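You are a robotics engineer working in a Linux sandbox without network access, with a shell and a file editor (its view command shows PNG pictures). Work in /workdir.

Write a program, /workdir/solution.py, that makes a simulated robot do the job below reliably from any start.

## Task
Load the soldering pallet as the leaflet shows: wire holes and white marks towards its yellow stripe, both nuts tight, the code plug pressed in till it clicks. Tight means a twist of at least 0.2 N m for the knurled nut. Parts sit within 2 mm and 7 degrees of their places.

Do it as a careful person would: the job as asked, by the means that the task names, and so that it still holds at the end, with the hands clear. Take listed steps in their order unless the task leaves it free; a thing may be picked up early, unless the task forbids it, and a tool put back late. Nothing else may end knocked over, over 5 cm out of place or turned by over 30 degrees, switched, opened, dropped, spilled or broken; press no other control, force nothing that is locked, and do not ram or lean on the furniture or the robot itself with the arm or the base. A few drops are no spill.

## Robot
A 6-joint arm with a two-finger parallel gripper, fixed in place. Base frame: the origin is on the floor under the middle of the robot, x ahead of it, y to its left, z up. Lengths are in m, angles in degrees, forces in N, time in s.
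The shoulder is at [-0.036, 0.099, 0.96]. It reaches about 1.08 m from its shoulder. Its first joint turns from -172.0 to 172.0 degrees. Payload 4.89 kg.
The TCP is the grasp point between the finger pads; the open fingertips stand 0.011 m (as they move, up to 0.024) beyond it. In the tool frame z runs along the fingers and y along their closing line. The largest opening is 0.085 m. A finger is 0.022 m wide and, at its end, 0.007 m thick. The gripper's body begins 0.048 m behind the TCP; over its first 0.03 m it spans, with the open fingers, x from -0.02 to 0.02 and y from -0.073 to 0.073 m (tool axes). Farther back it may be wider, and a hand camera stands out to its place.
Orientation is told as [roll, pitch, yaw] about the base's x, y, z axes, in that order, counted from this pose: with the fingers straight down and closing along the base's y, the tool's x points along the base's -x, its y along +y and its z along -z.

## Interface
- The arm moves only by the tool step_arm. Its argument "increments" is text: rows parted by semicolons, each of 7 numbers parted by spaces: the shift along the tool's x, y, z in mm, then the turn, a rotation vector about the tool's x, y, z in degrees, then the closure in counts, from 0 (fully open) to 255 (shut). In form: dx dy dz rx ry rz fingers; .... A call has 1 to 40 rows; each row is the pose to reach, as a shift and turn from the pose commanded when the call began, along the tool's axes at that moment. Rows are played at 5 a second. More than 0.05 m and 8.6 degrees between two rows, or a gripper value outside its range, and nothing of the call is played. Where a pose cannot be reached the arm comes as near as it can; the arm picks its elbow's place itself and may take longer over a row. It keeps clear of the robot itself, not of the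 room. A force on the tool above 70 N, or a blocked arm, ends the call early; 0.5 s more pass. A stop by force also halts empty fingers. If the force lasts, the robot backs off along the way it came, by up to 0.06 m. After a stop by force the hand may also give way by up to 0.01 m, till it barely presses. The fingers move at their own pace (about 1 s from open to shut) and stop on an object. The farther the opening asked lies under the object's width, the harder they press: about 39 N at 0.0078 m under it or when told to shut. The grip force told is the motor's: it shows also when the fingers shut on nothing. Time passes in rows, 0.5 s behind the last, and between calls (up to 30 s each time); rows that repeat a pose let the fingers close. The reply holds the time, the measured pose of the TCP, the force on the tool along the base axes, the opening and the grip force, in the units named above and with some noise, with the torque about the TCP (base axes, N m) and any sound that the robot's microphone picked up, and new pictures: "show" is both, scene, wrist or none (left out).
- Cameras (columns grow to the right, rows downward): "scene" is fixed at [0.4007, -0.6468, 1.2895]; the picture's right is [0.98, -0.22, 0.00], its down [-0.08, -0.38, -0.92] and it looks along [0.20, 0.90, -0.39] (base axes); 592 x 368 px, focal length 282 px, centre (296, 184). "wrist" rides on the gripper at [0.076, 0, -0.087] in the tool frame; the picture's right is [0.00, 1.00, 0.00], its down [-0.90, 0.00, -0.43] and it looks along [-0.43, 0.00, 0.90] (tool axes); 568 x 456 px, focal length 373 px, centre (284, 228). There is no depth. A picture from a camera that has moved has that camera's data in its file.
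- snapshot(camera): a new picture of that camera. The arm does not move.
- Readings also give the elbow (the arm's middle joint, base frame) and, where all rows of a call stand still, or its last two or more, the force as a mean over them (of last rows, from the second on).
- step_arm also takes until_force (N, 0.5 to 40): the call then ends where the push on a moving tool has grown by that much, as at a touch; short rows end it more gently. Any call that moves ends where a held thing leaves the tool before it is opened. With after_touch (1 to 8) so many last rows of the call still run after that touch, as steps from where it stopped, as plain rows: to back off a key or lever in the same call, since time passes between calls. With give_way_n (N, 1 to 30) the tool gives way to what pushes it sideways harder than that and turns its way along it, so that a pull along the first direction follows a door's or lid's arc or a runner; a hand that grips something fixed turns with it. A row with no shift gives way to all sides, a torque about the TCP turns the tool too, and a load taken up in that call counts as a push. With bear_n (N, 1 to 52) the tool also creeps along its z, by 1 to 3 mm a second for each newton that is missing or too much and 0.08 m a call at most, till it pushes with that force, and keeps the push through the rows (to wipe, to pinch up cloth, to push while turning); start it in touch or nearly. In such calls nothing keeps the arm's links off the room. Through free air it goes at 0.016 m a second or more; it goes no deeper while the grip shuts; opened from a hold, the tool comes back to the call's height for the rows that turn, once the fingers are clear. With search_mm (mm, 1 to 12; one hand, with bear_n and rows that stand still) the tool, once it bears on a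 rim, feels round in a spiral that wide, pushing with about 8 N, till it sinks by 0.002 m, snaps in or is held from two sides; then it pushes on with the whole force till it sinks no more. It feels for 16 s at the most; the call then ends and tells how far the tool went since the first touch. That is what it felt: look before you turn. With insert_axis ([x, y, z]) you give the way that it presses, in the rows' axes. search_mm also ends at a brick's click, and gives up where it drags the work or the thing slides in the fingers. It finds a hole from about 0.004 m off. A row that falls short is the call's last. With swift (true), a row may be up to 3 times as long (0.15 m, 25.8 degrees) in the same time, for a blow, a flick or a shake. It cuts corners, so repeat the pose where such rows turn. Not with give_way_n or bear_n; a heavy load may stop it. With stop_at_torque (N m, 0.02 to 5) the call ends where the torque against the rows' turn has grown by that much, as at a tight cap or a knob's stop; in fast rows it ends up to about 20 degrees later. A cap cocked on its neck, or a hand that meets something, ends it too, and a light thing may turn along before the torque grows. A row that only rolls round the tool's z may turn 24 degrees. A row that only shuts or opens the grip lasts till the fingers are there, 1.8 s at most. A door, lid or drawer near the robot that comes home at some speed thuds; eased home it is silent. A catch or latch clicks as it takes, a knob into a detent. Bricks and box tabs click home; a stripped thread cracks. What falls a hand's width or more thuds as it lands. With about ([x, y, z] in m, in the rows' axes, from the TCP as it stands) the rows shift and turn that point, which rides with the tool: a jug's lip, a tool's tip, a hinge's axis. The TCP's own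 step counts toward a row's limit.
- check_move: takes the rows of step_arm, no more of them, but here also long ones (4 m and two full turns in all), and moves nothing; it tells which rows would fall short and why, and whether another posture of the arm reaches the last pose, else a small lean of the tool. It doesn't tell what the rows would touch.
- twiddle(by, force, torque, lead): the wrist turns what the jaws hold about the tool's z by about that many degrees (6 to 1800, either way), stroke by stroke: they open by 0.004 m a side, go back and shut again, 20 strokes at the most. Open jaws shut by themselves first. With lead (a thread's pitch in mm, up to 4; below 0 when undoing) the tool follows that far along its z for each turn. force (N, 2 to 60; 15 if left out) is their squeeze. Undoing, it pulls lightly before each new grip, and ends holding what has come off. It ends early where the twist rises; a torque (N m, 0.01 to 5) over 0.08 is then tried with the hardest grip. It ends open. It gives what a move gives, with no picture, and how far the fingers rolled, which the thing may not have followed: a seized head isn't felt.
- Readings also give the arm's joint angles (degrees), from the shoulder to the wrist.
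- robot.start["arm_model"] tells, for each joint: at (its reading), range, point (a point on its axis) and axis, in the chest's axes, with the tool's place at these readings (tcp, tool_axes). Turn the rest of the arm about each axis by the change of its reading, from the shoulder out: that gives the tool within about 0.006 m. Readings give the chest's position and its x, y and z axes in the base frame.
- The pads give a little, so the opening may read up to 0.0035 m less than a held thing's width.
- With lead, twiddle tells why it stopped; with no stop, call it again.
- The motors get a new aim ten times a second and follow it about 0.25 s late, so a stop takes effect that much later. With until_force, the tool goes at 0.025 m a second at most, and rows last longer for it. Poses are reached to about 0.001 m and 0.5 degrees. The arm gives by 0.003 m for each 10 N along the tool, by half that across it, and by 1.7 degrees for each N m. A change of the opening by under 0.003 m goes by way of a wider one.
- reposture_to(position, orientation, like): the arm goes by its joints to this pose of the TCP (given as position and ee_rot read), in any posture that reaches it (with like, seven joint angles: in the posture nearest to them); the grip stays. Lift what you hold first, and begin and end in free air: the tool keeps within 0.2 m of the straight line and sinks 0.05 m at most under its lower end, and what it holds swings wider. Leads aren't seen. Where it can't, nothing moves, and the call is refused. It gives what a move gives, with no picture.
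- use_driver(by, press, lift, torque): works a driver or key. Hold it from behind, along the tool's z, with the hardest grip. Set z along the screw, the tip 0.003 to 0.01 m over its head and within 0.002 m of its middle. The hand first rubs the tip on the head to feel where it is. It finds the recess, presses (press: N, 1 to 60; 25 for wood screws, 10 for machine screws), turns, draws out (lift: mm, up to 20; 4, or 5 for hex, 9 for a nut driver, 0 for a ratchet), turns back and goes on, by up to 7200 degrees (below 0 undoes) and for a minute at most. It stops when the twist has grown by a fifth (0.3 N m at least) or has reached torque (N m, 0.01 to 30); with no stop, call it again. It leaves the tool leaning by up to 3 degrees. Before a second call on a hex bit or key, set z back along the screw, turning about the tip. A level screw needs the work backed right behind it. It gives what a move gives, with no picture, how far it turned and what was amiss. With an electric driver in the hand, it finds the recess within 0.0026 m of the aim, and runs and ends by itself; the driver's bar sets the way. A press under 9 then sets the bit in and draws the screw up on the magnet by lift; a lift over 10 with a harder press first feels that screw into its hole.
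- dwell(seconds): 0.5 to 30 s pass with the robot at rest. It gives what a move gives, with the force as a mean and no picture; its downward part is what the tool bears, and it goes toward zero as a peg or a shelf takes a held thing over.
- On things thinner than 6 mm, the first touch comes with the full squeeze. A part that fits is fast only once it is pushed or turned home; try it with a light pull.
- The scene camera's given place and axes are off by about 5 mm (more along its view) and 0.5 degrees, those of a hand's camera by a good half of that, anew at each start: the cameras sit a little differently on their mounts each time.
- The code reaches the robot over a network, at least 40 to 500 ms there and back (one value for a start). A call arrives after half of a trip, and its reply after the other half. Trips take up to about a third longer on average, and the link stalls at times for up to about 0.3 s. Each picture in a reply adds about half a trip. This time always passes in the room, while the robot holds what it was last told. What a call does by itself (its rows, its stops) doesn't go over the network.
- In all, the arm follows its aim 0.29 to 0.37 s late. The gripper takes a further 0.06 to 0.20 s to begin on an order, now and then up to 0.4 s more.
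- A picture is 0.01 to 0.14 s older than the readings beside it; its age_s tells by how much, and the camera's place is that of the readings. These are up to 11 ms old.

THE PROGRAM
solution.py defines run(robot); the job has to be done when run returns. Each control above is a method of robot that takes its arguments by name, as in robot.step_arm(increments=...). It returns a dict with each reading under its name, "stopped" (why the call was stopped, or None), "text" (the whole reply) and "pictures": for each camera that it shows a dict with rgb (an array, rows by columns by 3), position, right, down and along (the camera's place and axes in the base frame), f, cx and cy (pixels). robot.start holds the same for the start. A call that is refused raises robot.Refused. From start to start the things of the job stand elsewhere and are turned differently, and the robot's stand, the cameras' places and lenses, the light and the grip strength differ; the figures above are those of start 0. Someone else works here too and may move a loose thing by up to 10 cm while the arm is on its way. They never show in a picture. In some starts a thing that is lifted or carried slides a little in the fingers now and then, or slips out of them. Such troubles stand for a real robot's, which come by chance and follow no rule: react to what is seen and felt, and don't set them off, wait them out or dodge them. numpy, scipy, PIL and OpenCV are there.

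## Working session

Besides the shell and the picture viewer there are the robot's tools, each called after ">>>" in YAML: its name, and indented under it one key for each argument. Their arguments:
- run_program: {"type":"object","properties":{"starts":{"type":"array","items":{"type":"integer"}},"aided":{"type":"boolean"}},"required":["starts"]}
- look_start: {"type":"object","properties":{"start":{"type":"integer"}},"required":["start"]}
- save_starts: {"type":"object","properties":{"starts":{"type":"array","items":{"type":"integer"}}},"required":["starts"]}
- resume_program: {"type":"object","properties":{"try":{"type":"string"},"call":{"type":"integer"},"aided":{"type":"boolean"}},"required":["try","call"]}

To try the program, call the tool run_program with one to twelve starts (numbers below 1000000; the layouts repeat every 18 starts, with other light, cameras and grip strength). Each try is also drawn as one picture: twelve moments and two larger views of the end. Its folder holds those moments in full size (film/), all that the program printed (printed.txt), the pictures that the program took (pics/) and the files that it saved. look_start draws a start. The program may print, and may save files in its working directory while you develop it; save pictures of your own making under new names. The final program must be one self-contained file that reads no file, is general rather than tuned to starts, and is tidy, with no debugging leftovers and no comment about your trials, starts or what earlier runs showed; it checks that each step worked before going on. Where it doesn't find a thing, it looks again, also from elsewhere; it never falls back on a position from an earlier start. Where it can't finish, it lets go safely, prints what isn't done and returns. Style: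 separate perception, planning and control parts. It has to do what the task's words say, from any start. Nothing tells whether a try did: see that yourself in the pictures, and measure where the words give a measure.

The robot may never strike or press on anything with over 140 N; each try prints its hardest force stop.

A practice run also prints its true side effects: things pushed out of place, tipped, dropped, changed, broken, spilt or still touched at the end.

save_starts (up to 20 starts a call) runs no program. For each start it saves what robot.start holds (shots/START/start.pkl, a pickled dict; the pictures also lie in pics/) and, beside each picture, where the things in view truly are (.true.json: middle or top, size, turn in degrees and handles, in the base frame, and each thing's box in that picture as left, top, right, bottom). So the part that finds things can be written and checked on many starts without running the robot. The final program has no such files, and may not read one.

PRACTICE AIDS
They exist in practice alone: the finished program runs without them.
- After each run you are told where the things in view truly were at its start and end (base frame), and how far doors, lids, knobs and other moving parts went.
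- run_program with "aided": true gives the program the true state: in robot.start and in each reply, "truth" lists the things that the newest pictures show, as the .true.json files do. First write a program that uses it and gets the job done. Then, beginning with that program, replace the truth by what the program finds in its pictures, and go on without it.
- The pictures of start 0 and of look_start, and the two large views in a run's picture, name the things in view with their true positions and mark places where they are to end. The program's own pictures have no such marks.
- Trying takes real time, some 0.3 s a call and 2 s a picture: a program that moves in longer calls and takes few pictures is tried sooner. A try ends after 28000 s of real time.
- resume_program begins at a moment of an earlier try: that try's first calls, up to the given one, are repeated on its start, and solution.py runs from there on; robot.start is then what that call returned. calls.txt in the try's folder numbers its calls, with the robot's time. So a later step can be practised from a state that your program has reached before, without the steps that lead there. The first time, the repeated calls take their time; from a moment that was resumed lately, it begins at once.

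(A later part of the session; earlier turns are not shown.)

```bash
cd /workdir && for s in 4 1; do echo "=== $s"; grep -E "twiddle|truth|started|weigh|!!|pallet moved|pallet e|proof|STOP" runs/013_start$s/log.txt | cut -c1-220 | awk '$1>650' | head -90; done; ls -la --time-style=full-iso runs/013_start4 runs/013_start0 | head -40
```

```text
=== 4
   701 !! Setback: the fingers didn't close on the knurled nut as they should.
   770   pallet moved (0.0 -0.6 -0.0) [0.0 0.0 0.1]
   776    truth [('bar', 0.435, 0.773, 90.0, 0), ('nut', 0.558, 0.796, -64.0, 0)]
   778   weigh -0.5 roll -145 off(0.7 0.7 10.3) [-0.1 0.1 0.2] F[-0.6, 0.1, -1.8] gap 26.1
   790   weigh -5.4 roll 167 off(0.0 0.9 4.2) [0.2 -0.2 48.2] F[-1.1, 0.4, -5.5] gap 26.1
   791   started True
   791    truth [('bar', 0.435, 0.773, 90.0, 0), ('nut', 0.559, 0.79, -17.0, 0)]
   857   twiddle 1596 z 75.0 roll 146  F[-0.6, -0.1, -0.4] gap 38.6 None fingers rolled: 880.0 | strokes: 6
   857    truth [('bar', 0.435, 0.773, 90.0, 0), ('nut', 0.559, 0.787, -176.0, 0)]
   902    truth [('bar', 0.435, 0.773, 90.0, 0), ('nut', 0.559, 0.787, -176.0, 0), ('nut', 0.311, 0.796, 98.0, 0)]
   905   weigh -0.4 roll -164 off(-0.3 0.1 10.3) [-0.1 -0.0 0.4] F[0.2, 0.2, -0.9] gap 25.6
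   918   weigh -5.7 roll 157 off(0.2 0.5 3.5) [-0.1 -0.3 40.2] F[-0.4, -0.5, -6.9] gap 25.1
   919   started True
   919    truth [('bar', 0.435, 0.773, 90.0, 0), ('nut', 0.559, 0.787, -176.0, 0), ('nut', 0.311, 0.79, 145.0, 0)]
   984   twiddle 1588 z 74.8 roll 147  F[-0.1, -0.2, -0.4] gap 38.6 None fingers rolled: 890.0 | strokes: 6
   984    truth [('bar', 0.435, 0.773, 90.0, 0), ('nut', 0.559, 0.787, -176.0, 0), ('nut', 0.311, 0.787, -24.0, 0)]
  1004   pallet moved (0.1 0.5 0.0) [-0.0 -0.0 -0.1]
  1071   twiddle 720 z 72.8 roll -2  F[0.5, 0.7, 0.6] gap 38.2 None fingers rolled: 720.0 | strokes: 6
  1071    truth [('bar', 0.435, 0.773, 90.0, 0), ('nut', 0.559, 0.787, -176.0, 0), ('nut', 0.311, 0.785, -26.0, 0)]
  1128   twiddle 720 z 72.5 roll -2  F[0.2, -0.2, -0.3] gap 38.2 None fingers rolled: 720.0 | strokes: 6
  1128    truth [('bar', 0.434, 0.772, 90.0, 1), ('nut', 0.559, 0.787, -177.0, 0), ('nut', 0.311, 0.784, -145.0, 0)]
  1190   twiddle 720 z 72.5 roll -2  F[0.1, 0.4, 0.8] gap 38.8 None fingers rolled: 720.0 | strokes: 6
  1190    truth [('bar', 0.434, 0.772, 90.0, 1), ('nut', 0.559, 0.787, -177.0, 0), ('nut', 0.311, 0.784, -152.0, 0)]
  1250   twiddle 720 z 72.4 roll -2  F[-0.8, 0.5, -0.3] gap 39.5 None fingers rolled: 720.0 | strokes: 6
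  1250    truth [('bar', 0.434, 0.772, 90.0, 1), ('nut', 0.559, 0.787, -177.0, 0), ('nut', 0.311, 0.784, -157.0, 0)]
  1254 !! Setback: the nut doesn't get tight.
  1284   pallet moved (-0.1 -0.4 0.0) [-0.0 -0.0 -0.2]
  1348   twiddle 720 z 70.3 roll 115  F[-0.3, -0.4, 0.3] gap 39.1 None fingers rolled: 720.0 | strokes: 5
  1348    truth [('bar', 0.434, 0.772, 90.0, 1), ('nut', 0.559, 0.787, -177.0, 0), ('nut', 0.311, 0.784, -162.0, 0)]
  1407   twiddle 720 z 68.1 roll 114  F[0.6, 0.6, -0.8] gap 39.6 None fingers rolled: 720.0 | strokes: 5
  1407    truth [('bar', 0.434, 0.772, 90.0, 1), ('nut', 0.559, 0.787, -177.0, 0), ('nut', 0.311, 0.784, -165.0, 0)]
  1468   twiddle 720 z 68.5 roll 113  F[0.4, -0.7, -0.8] gap 38.5 None fingers rolled: 720.0 | strokes: 5
  1468    truth [('bar', 0.434, 0.772, 89.0, 1), ('nut', 0.559, 0.787, -177.0, 0), ('nut', 0.311, 0.784, -169.0, 0)]
  1528   twiddle 720 z 69.0 roll 112  F[1.2, -0.3, -0.4] gap 38.5 None fingers rolled: 720.0 | strokes: 5
  1528    truth [('bar', 0.434, 0.772, 89.0, 1), ('nut', 0.559, 0.787, -177.0, 0), ('nut', 0.311, 0.784, -174.0, 0)]
  1532 !! Setback: the nut doesn't get tight.
  1560   pallet moved (0.3 -1.4 -0.0) [0.0 -0.0 -0.7]
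  1626   twiddle 720 z 67.8 roll 108  F[-0.9, 0.4, -0.3] gap 39.0 None fingers rolled: 720.0 | strokes: 5
  1626    truth [('bar', 0.434, 0.772, 89.0, 1), ('nut', 0.559, 0.787, -177.0, 0), ('nut', 0.311, 0.784, -177.0, 0)]
  1697   twiddle 720 z 67.9 roll 32  F[0.4, -0.1, -0.1] gap 39.3 None fingers rolled: 704.0 | strokes: 6
  1697    truth [('bar', 0.434, 0.772, 89.0, 1), ('nut', 0.559, 0.787, -177.0, 0), ('nut', 0.311, 0.784, 180.0, 0)]
  1759   twiddle 720 z 68.3 roll 32  F[-0.2, -0.3, 0.1] gap 38.7 None fingers rolled: 720.0 | strokes: 6
  1759    truth [('bar', 0.434, 0.772, 89.0, 1), ('nut', 0.559, 0.787, -178.0, 0), ('nut', 0.311, 0.784, 177.0, 0)]
  1830   twiddle 720 z 68.2 roll 31  F[0.1, -0.4, 0.1] gap 38.7 None fingers rolled: 720.0 | strokes: 7
  1830    truth [('bar', 0.434, 0.772, 89.0, 1), ('nut', 0.559, 0.787, -178.0, 0), ('nut', 0.311, 0.784, 175.0, 0)]
  1834 !! Setback: the nut doesn't get tight.
  1861   pallet moved (0.2 -0.7 -0.0) [0.0 -0.0 -0.4]
  1923   twiddle 720 z 68.5 roll 116  F[0.4, -0.4, -0.3] gap 40.4 None fingers rolled: 720.0 | strokes: 5
  1923    truth [('bar', 0.434, 0.772, 89.0, 1), ('nut', 0.559, 0.787, -178.0, 0), ('nut', 0.311, 0.784, 173.0, 0)]
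  1987   twiddle 720 z 68.2 roll 117  F[0.1, -0.6, 0.2] gap 38.7 None fingers rolled: 720.0 | strokes: 6
  1987    truth [('bar', 0.434, 0.772, 88.0, 1), ('nut', 0.559, 0.787, -178.0, 0), ('nut', 0.311, 0.784, 170.0, 0)]
  2047   twiddle 720 z 68.1 roll 115  F[0.4, -0.3, -0.5] gap 38.7 None fingers rolled: 720.0 | strokes: 5
  2047    truth [('bar', 0.434, 0.772, 88.0, 1), ('nut', 0.559, 0.787, -178.0, 0), ('nut', 0.311, 0.784, 168.0, 0)]
  2107   twiddle 720 z 68.0 roll 115  F[0.1, -0.1, 0.6] gap 38.7 None fingers rolled: 720.0 | strokes: 5
  2107    truth [('bar', 0.434, 0.772, 88.0, 1), ('nut', 0.559, 0.787, -178.0, 0), ('nut', 0.311, 0.784, 167.0, 0)]
  2112 !! Setback: the nut doesn't get tight.
  2141   pallet moved (0.1 -1.3 -0.0) [-0.0 0.0 -0.6]
  2207   twiddle 720 z 67.8 roll 104  F[-1.0, -1.0, -0.4] gap 38.1 None fingers rolled: 720.0 | strokes: 5
  2207    truth [('bar', 0.434, 0.772, 88.0, 1), ('nut', 0.559, 0.787, -178.0, 0), ('nut', 0.311, 0.784, 165.0, 0)]
  2266   twiddle 720 z 67.8 roll 103  F[-0.3, -0.9, 1.1] gap 38.1 None fingers rolled: 720.0 | strokes: 5
  2266    truth [('bar', 0.434, 0.772, 88.0, 1), ('nut', 0.559, 0.787, -179.0, 0), ('nut', 0.311, 0.784, 163.0, 0)]
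  2327   twiddle 720 z 67.7 roll 102  F[-0.4, -0.2, -0.7] gap 38.9 None fingers rolled: 720.0 | strokes: 5
  2327    truth [('bar', 0.434, 0.772, 87.0, 1), ('nut', 0.559, 0.787, -179.0, 0), ('nut', 0.311, 0.784, 160.0, 0)]
  2386   twiddle 720 z 69.4 roll 101  F[0.2, 0.0, 0.0] gap 38.9 None fingers rolled: 720.0 | strokes: 5
  2386    truth [('bar', 0.434, 0.772, 87.0, 1), ('nut', 0.559, 0.787, -179.0, 0), ('nut', 0.311, 0.784, 158.0, 0)]
  2390 !! Setback: the nut doesn't get tight.
  2419 !! Setback: the pallet wasn't found.
  2448 !! Setback: the pallet wasn't found.
  2478 !! Setback: the pallet wasn't found.
  2508 !! Setback: the pallet wasn't found.
  2538 !! Setback: the pallet wasn't found.
  2567 !! Setback: the pallet wasn't found.
  2569 !! Not done: a code plug is not in its place; a nut is not tight; a nut is not tight.
  2573   pallet e0.56 [232]
  2573   pallet moved (-0.6 -1.8 -0.0) [-0.0 0.0 -0.3]
  2583    truth [('bar', 0.434, 0.772, 87.0, 1), ('nut', 0.559, 0.787, -179.0, 0)]
  2593    proof turned 14.7 torque 0.02>-0.01 grip 21 None
  2594    truth [('bar', 0.434, 0.772, 87.0, 1), ('nut', 0.559, 0.787, 180.0, 0)]
  2601   pallet moved (0.6 -1.4 -0.0) [-0.0 0.0 -1.0]
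  2608    truth [('bar', 0.434, 0.772, 87.0, 1), ('nut', 0.559, 0.787, 180.0, 0), ('nut', 0.311, 0.784, 159.0, 0)]
  2618   STOP stopped in row 22: the torque grew by the amount asked; the commanded pose is now the measured one [0.6, 0.0, -0.5]
  2618    proof turned 10.6 torque 0.00>-0.05 grip 20 stopped in row 22: the torque grew by the amount asked; the commanded pose is now the measured one
  2619    truth [('bar', 0.434, 0.772, 87.0, 1), ('nut', 0.559, 0.787, 180.0, 0), ('nut', 0.311, 0.784, 158.0, 0)]
  2622 !! cpu 120 s, 238 views, 203 MB
=== 1
   852    truth [('bar', 0.385, 0.773, 90.0, 0), ('nut', 0.508, 0.795, 71.0, 1)]
   854   weigh -0.5 roll -152 off(0.3 -0.9 10.3) [-0.1 0.1 -0.0] F[-0.4, 0.0, -0.1] gap 25.5
   867   weigh -5.5 roll 168 off(0.0 -0.5 3.8) [0.0 0.0 40.1] F[0.2, 0.0, -6.0] gap 25.0
   868   started True
   868    truth [('bar', 0.385, 0.773, 90.0, 0), ('nut', 0.509, 0.79, 116.0, 0)]
   931   twiddle 1552 z 75.9 roll 148  F[-0.3, -0.6, -0.4] gap 38.3 None fingers rolled: 880.0 | strokes: 6
   931    truth [('bar', 0.385, 0.773, 90.0, 0), ('nut', 0.509, 0.787, -44.0, 0)]
   980   pallet e0.55 [117]
   986    truth [('bar', 0.385, 0.773, 90.0, 0), ('nut', 0.26, 0.796, 16.0, 1), ('nut', 0.509, 0.787, -44.0, 0)]
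   988   weigh -0.5 roll -140 off(0.2 0.7 10.6) [0.1 0.4 0.1] F[0.0, 0.0, -0.5] gap 25.2
  1001   weigh -2.3 roll 165 off(-0.5 0.1 3.7) [0.1 0.4 55.8] F[1.6, 2.8, -3.5] gap 25.2
  1002   started True
  1002    truth [('bar', 0.385, 0.773, 90.0, 0), ('nut', 0.261, 0.79, 72.0, 0), ('nut', 0.509, 0.787, -44.0, 0)]
  1066   twiddle 1604 z 77.8 roll 155  F[0.2, -0.3, 0.7] gap 38.4 None fingers rolled: 890.0 | strokes: 6
  1066    truth [('bar', 0.385, 0.773, 90.0, 0), ('nut', 0.261, 0.787, -98.0, 0), ('nut', 0.509, 0.787, -44.0, 0)]
  1086   pallet moved (-0.2 -0.3 -0.0) [0.0 -0.0 -0.0]
  1153   twiddle 720 z 71.4 roll 4  F[-0.3, 0.4, 0.0] gap 38.3 None fingers rolled: 720.0 | strokes: 6
  1153    truth [('bar', 0.385, 0.773, 90.0, 0), ('nut', 0.261, 0.785, -99.0, 0), ('nut', 0.509, 0.787, -44.0, 0)]
  1213   twiddle 720 z 70.6 roll 25  F[-0.4, -0.5, 0.2] gap 38.3 None fingers rolled: 720.0 | strokes: 7
  1213    truth [('bar', 0.385, 0.772, 90.0, 1), ('nut', 0.261, 0.784, 124.0, 0), ('nut', 0.509, 0.787, -44.0, 0)]
  1273   twiddle 720 z 68.6 roll 23  F[-0.4, 0.5, 0.4] gap 38.3 None fingers rolled: 720.0 | strokes: 6
  1273    truth [('bar', 0.385, 0.772, 90.0, 1), ('nut', 0.261, 0.784, 116.0, 0), ('nut', 0.509, 0.787, -44.0, 0)]
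  1336   twiddle 720 z 68.0 roll 169  F[-0.4, 0.2, -0.5] gap 38.9 None fingers rolled: 720.0 | strokes: 7
  1336    truth [('bar', 0.385, 0.772, 90.0, 1), ('nut', 0.261, 0.784, 108.0, 0), ('nut', 0.509, 0.787, -45.0, 0)]
  1340 !! Setback: the nut doesn't get tight.
  1372   pallet moved (-0.1 -0.7 0.0) [-0.0 -0.0 -0.4]
  1448   twiddle 720 z 68.2 roll 42  F[0.8, 0.1, 0.2] gap 39.2 None fingers rolled: 720.0 | strokes: 8
  1448    truth [('bar', 0.385, 0.772, 90.0, 1), ('nut', 0.261, 0.784, 103.0, 0), ('nut', 0.509, 0.787, -45.0, 0)]
  1513   twiddle 720 z 68.6 roll 42  F[-0.2, -1.0, 0.2] gap 38.2 None fingers rolled: 720.0 | strokes: 7
  1513    truth [('bar', 0.385, 0.772, 89.0, 1), ('nut', 0.261, 0.784, 98.0, 0), ('nut', 0.509, 0.787, -45.0, 0)]
  1570   twiddle 720 z 68.2 roll -125  F[0.4, -0.8, -0.1] gap 38.2 the twist at the wrist rose to the torque asked fo fingers rolled: 415.0 | strokes: 7
  1570    truth [('bar', 0.385, 0.772, 89.0, 1), ('nut', 0.261, 0.784, 95.0, 0), ('nut', 0.509, 0.787, -45.0, 0)]
  1579   pallet moved (-0.1 -1.6 -0.0) [-0.0 0.0 -0.6]
  1614   twiddle 720 z 71.5 roll 6  F[-0.5, 0.2, 0.0] gap 38.2 the twist at the wrist rose to the torque asked fo fingers rolled: 181.0 | strokes: 4
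  1614    truth [('bar', 0.385, 0.772, 89.0, 1), ('nut', 0.509, 0.787, 160.0, 0)]
  1681   twiddle 720 z 68.4 roll 116  F[-0.5, 0.5, -0.5] gap 39.1 None fingers rolled: 720.0 | strokes: 5
  1681    truth [('bar', 0.385, 0.772, 89.0, 1), ('nut', 0.261, 0.784, 94.0, 0), ('nut', 0.509, 0.787, 160.0, 0)]
  1739   twiddle 720 z 68.3 roll 115  F[0.1, 0.0, 0.1] gap 37.8 None fingers rolled: 720.0 | strokes: 5
  1739    truth [('bar', 0.385, 0.772, 88.0, 1), ('nut', 0.261, 0.784, 92.0, 0), ('nut', 0.509, 0.787, 159.0, 0)]
  1798   twiddle 720 z 68.1 roll 114  F[-0.4, -0.2, 0.2] gap 38.4 None fingers rolled: 720.0 | strokes: 5
  1798    truth [('bar', 0.385, 0.772, 88.0, 1), ('nut', 0.261, 0.784, 90.0, 0), ('nut', 0.509, 0.787, 159.0, 0)]
  1867   twiddle 720 z 68.1 roll 111  F[0.1, -0.5, -0.9] gap 38.4 None fingers rolled: 720.0 | strokes: 6
  1867    truth [('bar', 0.385, 0.772, 87.0, 1), ('nut', 0.261, 0.784, 88.0, 0), ('nut', 0.509, 0.787, 159.0, 0)]
  1871 !! Setback: the nut doesn't get tight.
  1901 !! Setback: the pallet wasn't found.
  1932 !! Setback: the pallet wasn't found.
  1967 !! Setback: the pallet wasn't found.
  2000 !! Setback: the pallet wasn't found.
  2036 !! Setback: the pallet wasn't found.
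  2071 !! Setback: the pallet wasn't found.
  2073 !! Not done: a code plug is not in its place; a nut is not tight; a nut is not tight.
  2078   pallet e0.54 [192]
  2078   pallet moved (-0.5 -1.1 0.0) [-0.0 0.0 -0.1]
  2088    truth [('bar', 0.385, 0.772, 87.0, 1), ('nut', 0.509, 0.787, 159.0, 0)]
  2100    proof turned 14.9 torque 0.01>0.00 grip 26 None
  2102    truth [('bar', 0.385, 0.772, 88.0, 1), ('nut', 0.509, 0.787, 157.0, 0)]
  2109   pallet e0.26 [195]
    if _PROOF[0]: _proof(j)
  File "solution.py", line 2635, in _proof
  2109 !! cpu 111 s, 196 views, 202 MB
runs/013_start0:
total 3572
drwxr-xr-x  4 agent agent    4096 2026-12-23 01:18:20.651910861 +0000 .
drwxr-xr-x 47 agent agent    4096 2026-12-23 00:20:02.055763296 +0000 ..
-rw-r--r--  1 agent agent   12403 1970-01-01 00:00:00.000000000 +0000 calls.txt
drwxr-xr-x  2 agent agent    4096 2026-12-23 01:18:20.367910849 +0000 film
-rw-r--r--  1 agent agent 1372628 1970-01-01 00:00:00.000000000 +0000 film.png
-rw-r--r--  1 agent agent   19764 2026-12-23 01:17:22.731908418 +0000 log.txt
drwxr-xr-x  2 agent agent   12288 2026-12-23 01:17:20.756618686 +0000 pics
-rw-r--r--  1 agent agent      60 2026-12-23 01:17:22.731908418 +0000 printed.txt
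-rw-r--r--  1 agent agent  127483 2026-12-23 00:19:26.020402552 +0000 solution.py
-rw-r--r--  1 agent agent 2077059 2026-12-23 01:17:22.723908418 +0000 views.pkl

runs/013_start4:
total 4248
drwxr-xr-x  4 agent agent    4096 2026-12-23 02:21:00.184069432 +0000 .
drwxr-xr-x 47 agent agent    4096 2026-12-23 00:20:02.055763296 +0000 ..
-rw-r--r--  1 agent agent   15243 1970-01-01 00:00:00.000000000 +0000 calls.txt
drwxr-xr-x  2 agent agent    4096 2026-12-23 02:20:59.840069417 +0000 film
-rw-r--r--  1 agent agent 1316943 1970-01-01 00:00:00.000000000 +0000 film.png
-rw-r--r--  1 agent agent   23681 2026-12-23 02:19:51.960066554 +0000 log.txt
drwxr-xr-x  2 agent agent   20480 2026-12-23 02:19:50.934027730 +0000 pics
-rw-r--r--  1 agent agent     634 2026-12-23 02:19:51.960066554 +0000 printed.txt
-rw-r--r--  1 agent agent  127483 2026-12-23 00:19:28.042647079 +0000 solution.py
-rw-r--r--  1 agent agent 2817988 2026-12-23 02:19:51.944066554 +0000 views.pkl
```

```bash
cd /workdir && awk '$1>520 && $1<1500' runs/013_start15/log.txt | grep -vE "in hand|eased|  truth|over off" | cut -c1-230
```

```text
   526  lifted gap 64.0 grip 27
   540   touch set_down  F[0.1, 0.0, 0.6] gap 64.0 short 7.9 
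   541  let go  F[-0.5, 0.3, -0.4] gap 64.0
   559 identify board v[79, 80, 81] lead 0.18 e0.95 a0.82 at (-126.8 236.1 8.3) tilt 0  true:(0.0 0.1 -0.7) tilt 0/0 yaw 15.0/14.6
   559  pick D SKIM c4.3 w46 tip(0.0 0.0 1.6) tilt 0>0 play 7/4
   584   touch grasp  F[0.5, 0.9, -0.3] gap 51.0 short 3.7 
   587 !! Setback: the fingers didn't close on the board as they should.
   604 stock v84-87 bar:1.77 board:1.72 board:1.67 nut:1.79 plug:1.62 nut:1.35 board:1.82 missing []
   616 identify board v[88, 89, 90] lead 0.17 e0.96 a0.57 at (-127.0 236.2 8.6) tilt 0  true:(-0.1 0.2 -0.4) tilt 0/0 yaw 15.0/14.7
   616  pick D SKIM c4.4 w64 tip(0.0 0.0 1.6) tilt 0>0 play 7/4
   642   touch grasp  F[0.4, 0.1, 0.6] gap 68.9 short 2.8 
   645 !! Setback: the fingers didn't close on the board as they should.
   662 stock v93-96 bar:1.77 board:1.72 board:1.67 nut:1.79 plug:1.62 nut:1.35 board:1.57 missing []
   677 identify board v[97, 98, 99] lead 0.19 e0.95 a0.62 at (-126.7 3.6 13.2) tilt 0  true:(0.2 -0.4 -0.8) tilt 0/0 yaw 100.0/99.7
   677  pick D  c1.1 w46 tip(0.0 0.0 -4.3) tilt 0>0 play 7/4
   697  lifted gap 45.9 grip 26
   713   touch touch_down off(-0.3 0.1 0.0) [-0.4 -0.3 0.1] F[-0.7, -0.6, 0.3] gap 45.9 short 3.1 
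   713  let go off(-0.3 0.1 0.0) [-0.4 -0.3 0.1] F[-0.7, -0.6, 0.3] gap 45.9
   716  in place board v[103] e0.99 a0.84 w0.99 (-0.4 0.4 0.0) [0.0 0.0 0.0]  true:(-0.1 -0.0 -0.2) tilt 0/0 yaw -90.0/-90.0
   731 identify board v[104, 105, 106] lead 0.20 e0.95 a0.82 at (-140.6 82.4 13.3) tilt 0  true:(0.2 0.4 -0.7) tilt 0/0 yaw -80.0/-80.2
   731  pick D  c1.0 w46 tip(0.0 0.0 -4.3) tilt 0>0 play 7/4
   748  lifted gap 46.0 grip 27
   760   touch touch_down off(-0.6 -0.6 0.1) [0.1 0.2 0.0] F[0.2, 0.3, 0.3] gap 46.0 short 3.1 
   760  let go off(-0.6 -0.6 0.1) [0.1 0.2 0.0] F[0.2, 0.3, 0.3] gap 46.0
   763  in place board v[110] e0.97 a0.86 w0.98 (-0.4 -0.3 0.0) [0.0 0.0 0.0]  true:(-0.1 -0.0 -0.2) tilt 0/0 yaw -90.0/-90.0
   779 identify board v[111, 112, 113] lead 0.21 e0.96 a0.84 at (-126.9 236.4 8.6) tilt 0  true:(-0.1 -0.6 -0.4) tilt 0/0 yaw 15.0/14.7
   779  pick D SKIM c5.2 w46 tip(0.0 10.9 3.0) tilt 7>8 play 7/4
   807   touch grasp  F[-0.2, -0.3, 1.0] gap 51.2 short 3.0 
   813   STOP stopped in row 4: the held thing left the tool; the commanded pose is now the measured one [0.6, -0.1, -1.0]
   813 !! Setback: the board has slipped out of the fingers.
   830 stock v116-119 bar:1.77 nut:1.79 plug:1.62 nut:1.35 board:1.66 missing []
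   865 stock v120-129 bar:1.77 nut:1.79 plug:1.62 nut:1.35 board:1.27 missing []
   885 identify board v[130, 131, 132] lead 0.01 NONE  true:(-184.4 -359.6 -24.4) tilt 0/157 yaw -90.0/3.5
   885 !! Setback: the board is not where it was thought to be.
   906 stock v134-137 bar:1.77 nut:1.79 plug:1.62 nut:1.35 board:1.03 missing []
   924 identify board v[138, 139, 140] lead 0.04 NONE  true:(-20.0 -55.5 -11.0) tilt 0/65 yaw -90.0/0.0
   924 !! Setback: the board is not where it was thought to be.
   942 stock v142-145 bar:1.77 nut:1.79 plug:1.62 nut:1.35 board:1.33 missing []
   956   pallet moved (0.3 0.1 -0.0) [-0.0 0.0 0.0]
   956  in place relay v[146, 147, 148] e0.80 a0.52 w0.80 (-0.5 -0.6 0.2) [-0.1 0.9 -0.3]  true:(-0.2 -0.3 -0.0) tilt 0/0 yaw -90.0/-90.0
   956  in place screw terminal v[146, 147, 148] e0.96 a0.83 w0.81 (-0.2 0.4 0.3) [1.0 -0.6 -1.0]  true:(-0.0 -0.3 -0.0) tilt 0/0 yaw -90.0/-90.0
   986 stock v149-158 bar:1.77 nut:1.79 plug:1.62 nut:1.35 board:0.94 missing []
  1004 identify board v[159, 160, 161] lead 0.15 NONE  true:(81.4 -377.5 -17.8) tilt 0/0 yaw -90.0/-97.9
  1004 !! Setback: the board is not where it was thought to be.
  1022 stock v163-166 bar:1.77 nut:1.79 plug:1.62 nut:1.35 missing ['board']
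  1052 stock v167-176 bar:1.77 nut:1.79 plug:1.62 nut:1.35 board:1.60 missing []
  1071 identify board v[177, 178, 179] lead 0.17 e0.96 a0.70 at (-127.1 235.3 8.5) tilt 0  true:(-0.1 -0.0 -0.5) tilt 0/0 yaw 15.0/15.1
  1071  pick D SKIM c5.2 w46 tip(0.0 -10.9 3.0) tilt 7>7 play 7/4
  1097   touch grasp  F[-0.3, -0.2, 0.4] gap 51.4 short 2.7 
  1102  lifted gap 45.1 grip 21
  1114   touch touch_down off(-0.2 -0.0 5.3) [-0.2 0.1 -0.0] F[-0.3, 0.5, 0.0] gap 45.1 short 8.3 
  1121   bear (10,) off(-0.6 -0.4 -0.7) [0.6 0.0 0.2] F[0.7, 0.1, 0.4] gap 45.8 stopped in row the tool went since the first touch: [-0.0008, 0.0007, -0.0007]
  1121  let go off(-0.6 -0.4 -0.7) [0.6 0.0 0.2] F[0.7, 0.1, 0.4] gap 45.8
  1125  in place board v[183] e0.93 a0.86 w0.98 (-0.6 -0.5 0.0) [0.0 0.0 -0.0]  true:(-0.0 -0.3 -0.2) tilt 0/0 yaw -90.0/-90.0
  1137   pallet moved (-0.4 -0.2 -0.0) [-0.0 -0.0 -0.0]
  1137  in place board v[184, 185, 186] e0.92 a0.79 w0.98 (-0.4 0.5 0.0) [0.3 0.1 -0.0]  true:(-0.1 0.1 -0.2) tilt 0/0 yaw -90.0/-90.0
  1137  in place board v[184, 185, 186] e0.90 a0.81 w0.98 (-0.2 -0.4 0.1) [0.1 -0.0 -0.1]  true:(-0.2 0.1 -0.2) tilt 0/0 yaw -90.0/-90.0
  1137  in place board v[184, 185, 186] e0.92 a0.79 w0.98 (-0.3 -0.2 0.1) [0.2 -0.1 -0.1]  true:(-0.2 0.1 -0.2) tilt 0/0 yaw -90.0/-90.0
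  1151 identify clamp bar v[187, 188, 189] lead 0.47 e0.93 a0.66 at (-8.9 -213.5 20.9) tilt 0  true:(-0.1 -0.4 -0.1) tilt 0/0 yaw -6.0/174.1
  1151  pick D  c1.6 w18 tip(0.0 0.0 6.2) tilt 0>0 play 7/4
  1170  lifted gap 18.0 grip 22
  1183   touch touch_down off(-0.1 0.5 2.4) [-0.0 -0.2 -0.0] F[-0.3, 0.0, -1.3] gap 18.0 short 5.5 
  1192   bear (10,) off(-0.1 0.3 -0.6) [0.5 0.0 0.4] F[-0.4, -1.6, 0.0] gap 18.0 stopped in row the tool went since the first touch: [-0.0005, -0.0001, -0.0005]
  1192  let go off(-0.1 0.3 -0.6) [0.5 0.0 0.4] F[-0.4, -1.6, 0.0] gap 18.0
  1195  in place clamp bar v[193] e0.84 a0.92 w0.81 (-1.2 0.3 0.0) [0.0 0.0 0.1]  true:(-0.2 -0.9 -0.4) tilt 0/0 yaw 90.0/-90.0
  1206  in place clamp bar v[194, 195, 196] e0.77 a0.55 w0.88 (-1.5 0.4 -0.0) [-1.4 -0.1 -0.0]  true:(-0.4 -0.9 -0.4) tilt 0/0 yaw 90.0/-90.0
  1220 identify knurled nut v[197, 198, 199] lead 0.43 e0.87 a0.90 at (100.6 50.1 6.0) tilt 0  true:(0.2 0.2 -0.0) tilt 0/0 yaw 87.0/-135.7
  1220  pick D  c0.2 w26 tip(-0.0 0.0 4.6) tilt 0>0 play 7/4
  1237  lifted gap 25.3 grip 26
  1250   weigh -0.4 roll -154 off(-0.1 0.3 11.0) [-0.0 0.3 0.3] F[0.3, -0.5, -1.1] gap 25.3
  1252   touch touch_down off(0.2 -0.1 4.7) [-0.1 0.2 0.3] F[-1.6, -0.8, -1.3] gap 25.0 short 7.6 
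  1263   weigh -5.7 roll 167 off(0.1 0.3 3.5) [-0.2 -0.2 40.3] F[-0.7, 0.2, -5.2] gap 25.0
  1264   started True
  1264  let go off(0.2 0.3 5.1) [-0.1 -0.1 40.3] F[2.3, -0.6, -1.3] gap 25.0
  1328   twiddle 1588 z 75.4 roll 146  F[0.3, -0.3, -0.1] gap 38.5 None fingers rolled: 880.0 | strokes: 6
  1332  in place knurled nut v[206] e0.63 a0.91 w0.96 (0.4 -0.0 -0.0) [-0.0 -0.0 -12.4]  true:(-0.4 0.1 -3.1) tilt 0/0 yaw 135.0/-90.0
  1348 identify knurled nut v[207, 208, 209] lead 0.17 NONE 
  1348 !! Setback: the knurled nut is not where it was thought to be.
  1365 stock v211-214 plug:1.62 nut:1.45 missing []
  1381 identify knurled nut v[215, 216, 217] lead 0.01 NONE 
  1381 !! Setback: the knurled nut is not where it was thought to be.
  1398 stock v219-222 plug:1.62 nut:1.20 missing []
  1414 identify knurled nut v[223, 224, 225] lead 0.10 NONE 
  1414 !! Setback: the knurled nut is not where it was thought to be.
  1432 stock v227-230 plug:1.62 nut:1.58 missing []
  1448 identify knurled nut v[231, 232, 233] lead 0.36 e0.80 a0.85 at (-90.8 -125.4 6.4) tilt 180  true:(-0.2 -0.2 0.4) tilt 180/180 yaw -65.0/177.9
  1448  pick A95  c11.6 w26 tip(-5.4 0.0 2.8) tilt 45>40 play 7/7
  1473  lifted gap 25.9 grip 26
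  1485   touch set_down  F[0.7, 0.0, -0.2] gap 25.1 short 6.4 
  1486  let go  F[-0.5, 0.4, -0.7] gap 25.1
```

```bash
cd /workdir && head -3 runs/013_start6/log.txt | cut -c1-250; awk '$1>690' runs/013_start6/log.txt | cut -c1-230
```

```text
    61   pallet moved (1.1 1.5 -0.0) [-0.0 -0.0 0.1]
    61 stock v1-8 bar:1.74 board:1.68 board:1.67 board:1.65 nut:1.72 nut:1.69 terminal:1.86 terminal:1.80 terminal:1.79 relay:1.50 relay:1.37 relay:1.28 plug:1.37 missing []
   106 identify screw terminal v[14, 15, 16] lead 0.34 e0.90 a0.92 at (-89.1 93.2 11.2) tilt 0  true:(-0.2 0.0 0.2) tilt 0/0 yaw 76.0/76.8
   694  in hand v78 e0.92 a0.82 moved (-0.0 0.0 0.0) [-0.0 0.0 0.0] gap 46.1  true:(0.1 0.4 0.5) tilt 0/1 yaw -90.0/-89.8
   698  over off(0.1 0.6 11.9) [0.0 -0.0 0.2] F[-0.3, 0.0, 1.4] gap 46.1
   701   touch touch_down off(0.1 0.1 0.3) [-0.1 -0.0 0.1] F[-0.2, -0.8, 0.9] gap 46.1 short 3.3 
   701  let go off(0.1 0.1 0.3) [-0.1 -0.0 0.1] F[-0.2, -0.8, 0.9] gap 46.1
   706  in place board v[79] e0.91 a0.79 w0.99 (0.0 0.4 0.0) [0.0 0.0 0.1]  true:(-0.0 -0.2 -0.2) tilt 0/0 yaw -90.0/-90.0
   722  in place board v[80, 81, 82] e0.90 a0.76 w0.98 (-0.5 -0.3 0.2) [0.3 0.1 -0.0]  true:(0.0 -0.4 -0.2) tilt 0/0 yaw -90.0/-90.0
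   722  in place board v[80, 81, 82] e0.90 a0.77 w0.98 (-0.0 0.2 0.3) [0.5 0.2 -0.0]  true:(0.0 -0.4 -0.2) tilt 0/0 yaw -90.0/-90.0
   722  in place board v[80, 81, 82] e0.90 a0.75 w0.98 (-0.6 -0.2 0.1) [0.1 -0.1 0.0]  true:(0.0 -0.4 -0.2) tilt 0/0 yaw -90.0/-90.0
   738 identify clamp bar v[83, 84, 85] lead 0.26 e0.79 a0.70 at (-163.3 -317.4 19.6) tilt 28  true:(-0.3 0.2 -0.4) tilt 30/28 yaw 115.0/-65.0
   738  pick D  c1.8 w18 tip(0.0 0.0 6.2) tilt 28>0 play 7/4
   765  lifted gap 17.9 grip 20
   774  in hand v87 e1.00 a0.17 moved (0.0 0.0 -1.2) [0.0 -0.5 0.1] gap 17.9  true:(-0.2 -0.1 0.7) tilt 2/0 yaw -90.0/89.8
   777  in hand v88 e1.00 a0.52 moved (-0.0 0.0 -0.0) [0.0 0.1 -0.0] gap 17.9  true:(-0.5 0.0 0.5) tilt 2/0 yaw -90.0/89.8
   782  over off(-0.6 0.5 20.4) [-0.4 -0.2 -0.2] F[0.8, -0.1, -0.9] gap 17.9
   785   touch touch_down off(-0.6 0.7 9.7) [-0.4 -0.2 -0.1] F[-0.5, 0.4, -1.0] gap 17.9 short 12.7 
   789   bear (10,) off(-0.3 -0.9 0.6) [-0.3 -0.1 -0.2] F[0.5, -0.5, 1.1] gap 17.9 stopped in row the tool went since the first touch: [-0.0014, -0.0002, -0.0081]
   789   eased off(-0.3 -0.9 0.6) [-0.3 -0.1 -0.2] F[0.5, -0.5, 1.1] gap 17.9
   789  let go off(-0.3 -0.9 0.6) [-0.3 -0.1 -0.2] F[0.5, -0.5, 1.1] gap 17.9
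   794  NOT in place clamp bar v[89] e0.89 a0.99 w0.79 (2.1 -0.5 -0.0) [-0.0 0.0 -0.1]  true:(1.0 -1.4 -0.4) tilt 0/0 yaw -90.0/-90.0
   813 identify clamp bar v[90, 91, 92] lead 0.37 e0.87 a0.67 at (-5.7 1.0 38.8) tilt 0  true:(0.4 -0.3 -0.2) tilt 0/0 yaw -90.0/-90.0
   831  in place clamp bar v[93, 94, 95] e0.78 a0.60 w0.88 (-1.1 -1.1 0.7) [-2.8 -0.0 -0.0]  true:(0.9 -1.5 -0.4) tilt 0/0 yaw -90.0/-90.0
   848 identify knurled nut v[96, 97, 98] lead 0.36 e0.80 a0.70 at (-122.8 -152.6 5.7) tilt 0  true:(0.2 -0.2 -0.3) tilt 0/0 yaw -127.0/-34.8
   848  pick D  c0.2 w26 tip(-0.0 0.0 4.6) tilt 0>0 play 7/4
   870  lifted gap 26.0 grip 19
   874   STOP stopped in row 12: the held thing left the tool; the commanded pose is now the measured one [-0.9, 0.3, -0.5]
   874 !! Setback: the knurled nut has slipped out of the fingers.
   896 stock v101-104 nut:1.69 plug:1.37 nut:1.92 missing []
   912   pallet moved (-0.3 0.0 0.0) [-0.0 -0.0 0.0]
   912  in place clamp bar v[105, 106, 107] e0.80 a0.60 w0.89 (-1.4 -1.2 0.7) [-3.4 -0.1 -0.1]  true:(1.0 -1.2 -0.4) tilt 0/0 yaw -90.0/-90.0
   927 identify knurled nut v[108, 109, 110] lead 0.31 NONE  true:(15.8 72.8 -6.4) tilt 102/78 yaw 81.0/-104.5
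   927 !! Setback: the knurled nut is not where it was thought to be.
   951 stock v112-115 nut:1.69 plug:1.37 nut:0.93 missing []
   970  in place clamp bar v[116, 117, 118] e0.81 a0.62 w0.89 (-1.3 -1.3 0.8) [-3.9 -0.0 -0.0]  true:(1.1 -1.3 -0.4) tilt 0/0 yaw -90.0/-90.0
   986 identify knurled nut v[119, 120, 121] lead 0.42 e0.88 a0.88 at (116.1 -115.7 6.0) tilt 0  true:(0.2 0.1 0.0) tilt 0/0 yaw -162.0/-24.4
   986  pick D  c0.2 w26 tip(-0.0 0.0 4.6) tilt 0>0 play 7/4
  1011  lifted gap 26.1 grip 18
  1018  in hand v123 e0.81 a0.86 moved (-0.0 0.0 -0.2) [-0.0 -0.0 0.0] gap 26.1  true:(-0.4 -0.2 -0.7) tilt 0/0 yaw -1.0/-179.9
  1022  in hand v124 e0.81 a0.89 moved (0.0 -0.0 -0.0) [-0.0 -0.0 0.0] gap 26.1  true:(-0.5 0.2 -0.4) tilt 0/0 yaw -1.0/-179.9
  1026  over off(0.8 -0.5 9.3) [0.2 -0.2 -0.5] F[0.0, 0.8, 0.1] gap 26.1
  1026    truth [('bar', 0.436, 0.773, -90.0, 0), ('nut', 0.558, 0.794, -1.0, 0)]
  1029   weigh -0.2 roll -142 off(0.8 -0.5 9.3) [0.2 -0.2 -0.5] F[-0.4, -0.2, -0.3] gap 26.1
  1032   touch touch_down off(0.1 1.1 5.3) [-0.0 -0.1 -0.5] F[-0.2, 0.5, -2.5] gap 26.1 short 8.5 
  1044   weigh -5.0 roll 170 off(-0.6 0.9 4.6) [0.4 0.2 47.7] F[-1.0, 6.2, -4.7] gap 26.1
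  1045   started True
  1045    truth [('bar', 0.435, 0.773, -90.0, 0), ('nut', 0.559, 0.79, 45.0, 0)]
  1045  let go off(-0.5 1.0 5.1) [0.3 0.0 47.7] F[-1.8, 3.7, -1.7] gap 26.1
  1112   twiddle 1596 z 76.2 roll 149  F[-0.2, 0.0, 0.5] gap 39.0 None fingers rolled: 880.0 | strokes: 6
  1112    truth [('bar', 0.435, 0.773, -90.0, 0), ('nut', 0.559, 0.787, -115.0, 0)]
  1117  in place knurled nut v[128] e0.65 a0.64 w0.96 (0.4 0.2 -0.0) [-0.0 0.0 -2.4]  true:(-0.9 -0.3 -3.1) tilt 0/0 yaw -115.0/-90.0
  1137 identify knurled nut v[129, 130, 131] lead 0.01 NONE 
  1137 !! Setback: the knurled nut is not where it was thought to be.
  1161 stock v133-136 plug:1.37 nut:1.14 missing []
  1179 identify knurled nut v[137, 138, 139] lead 0.06 NONE 
  1179 !! Setback: the knurled nut is not where it was thought to be.
  1202 stock v141-144 plug:1.37 nut:1.51 missing []
  1218 identify knurled nut v[145, 146, 147] lead 0.01 NONE 
  1218 !! Setback: the knurled nut is not where it was thought to be.
  1242 stock v149-152 plug:1.37 nut:1.71 missing []
  1261 identify knurled nut v[153, 154, 155] lead 0.13 NONE 
  1261 !! Setback: the knurled nut is not where it was thought to be.
  1286 stock v157-160 plug:1.37 missing ['knurled nut']
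  1329 stock v161-170 plug:1.37 missing ['knurled nut']
  1371 stock v171-180 plug:1.37 nut:1.49 missing []
  1393 identify knurled nut v[181, 182, 183] lead 0.01 NONE 
  1393 !! Setback: the knurled nut is not where it was thought to be.
  1419 stock v185-188 plug:1.37 nut:1.18 missing []
  1436 identify knurled nut v[189, 190, 191] lead 0.08 NONE 
  1436 !! Setback: the knurled nut is not where it was thought to be.
  1462 stock v193-196 plug:1.37 nut:1.67 missing []
  1480 identify knurled nut v[197, 198, 199] lead 0.06 NONE  true:(15.3 -53.4 -1.8) tilt 102/68 yaw 81.0/-90.4
  1480 !! Setback: the knurled nut is not where it was thought to be.
  1484 !! Not done: a knurled nut is not in its place; a code plug is not in its place; a nut is not tight.
  1503    truth [('bar', 0.435, 0.773, -90.0, 0), ('nut', 0.559, 0.787, -115.0, 0)]
  1514    proof turned 14.7 torque -0.02>0.04 grip 24 None
  1516    truth [('bar', 0.435, 0.773, -90.0, 0), ('nut', 0.559, 0.787, -129.0, 0)]
  1520 !! cpu 112 s, 203 views, 206 MB
```

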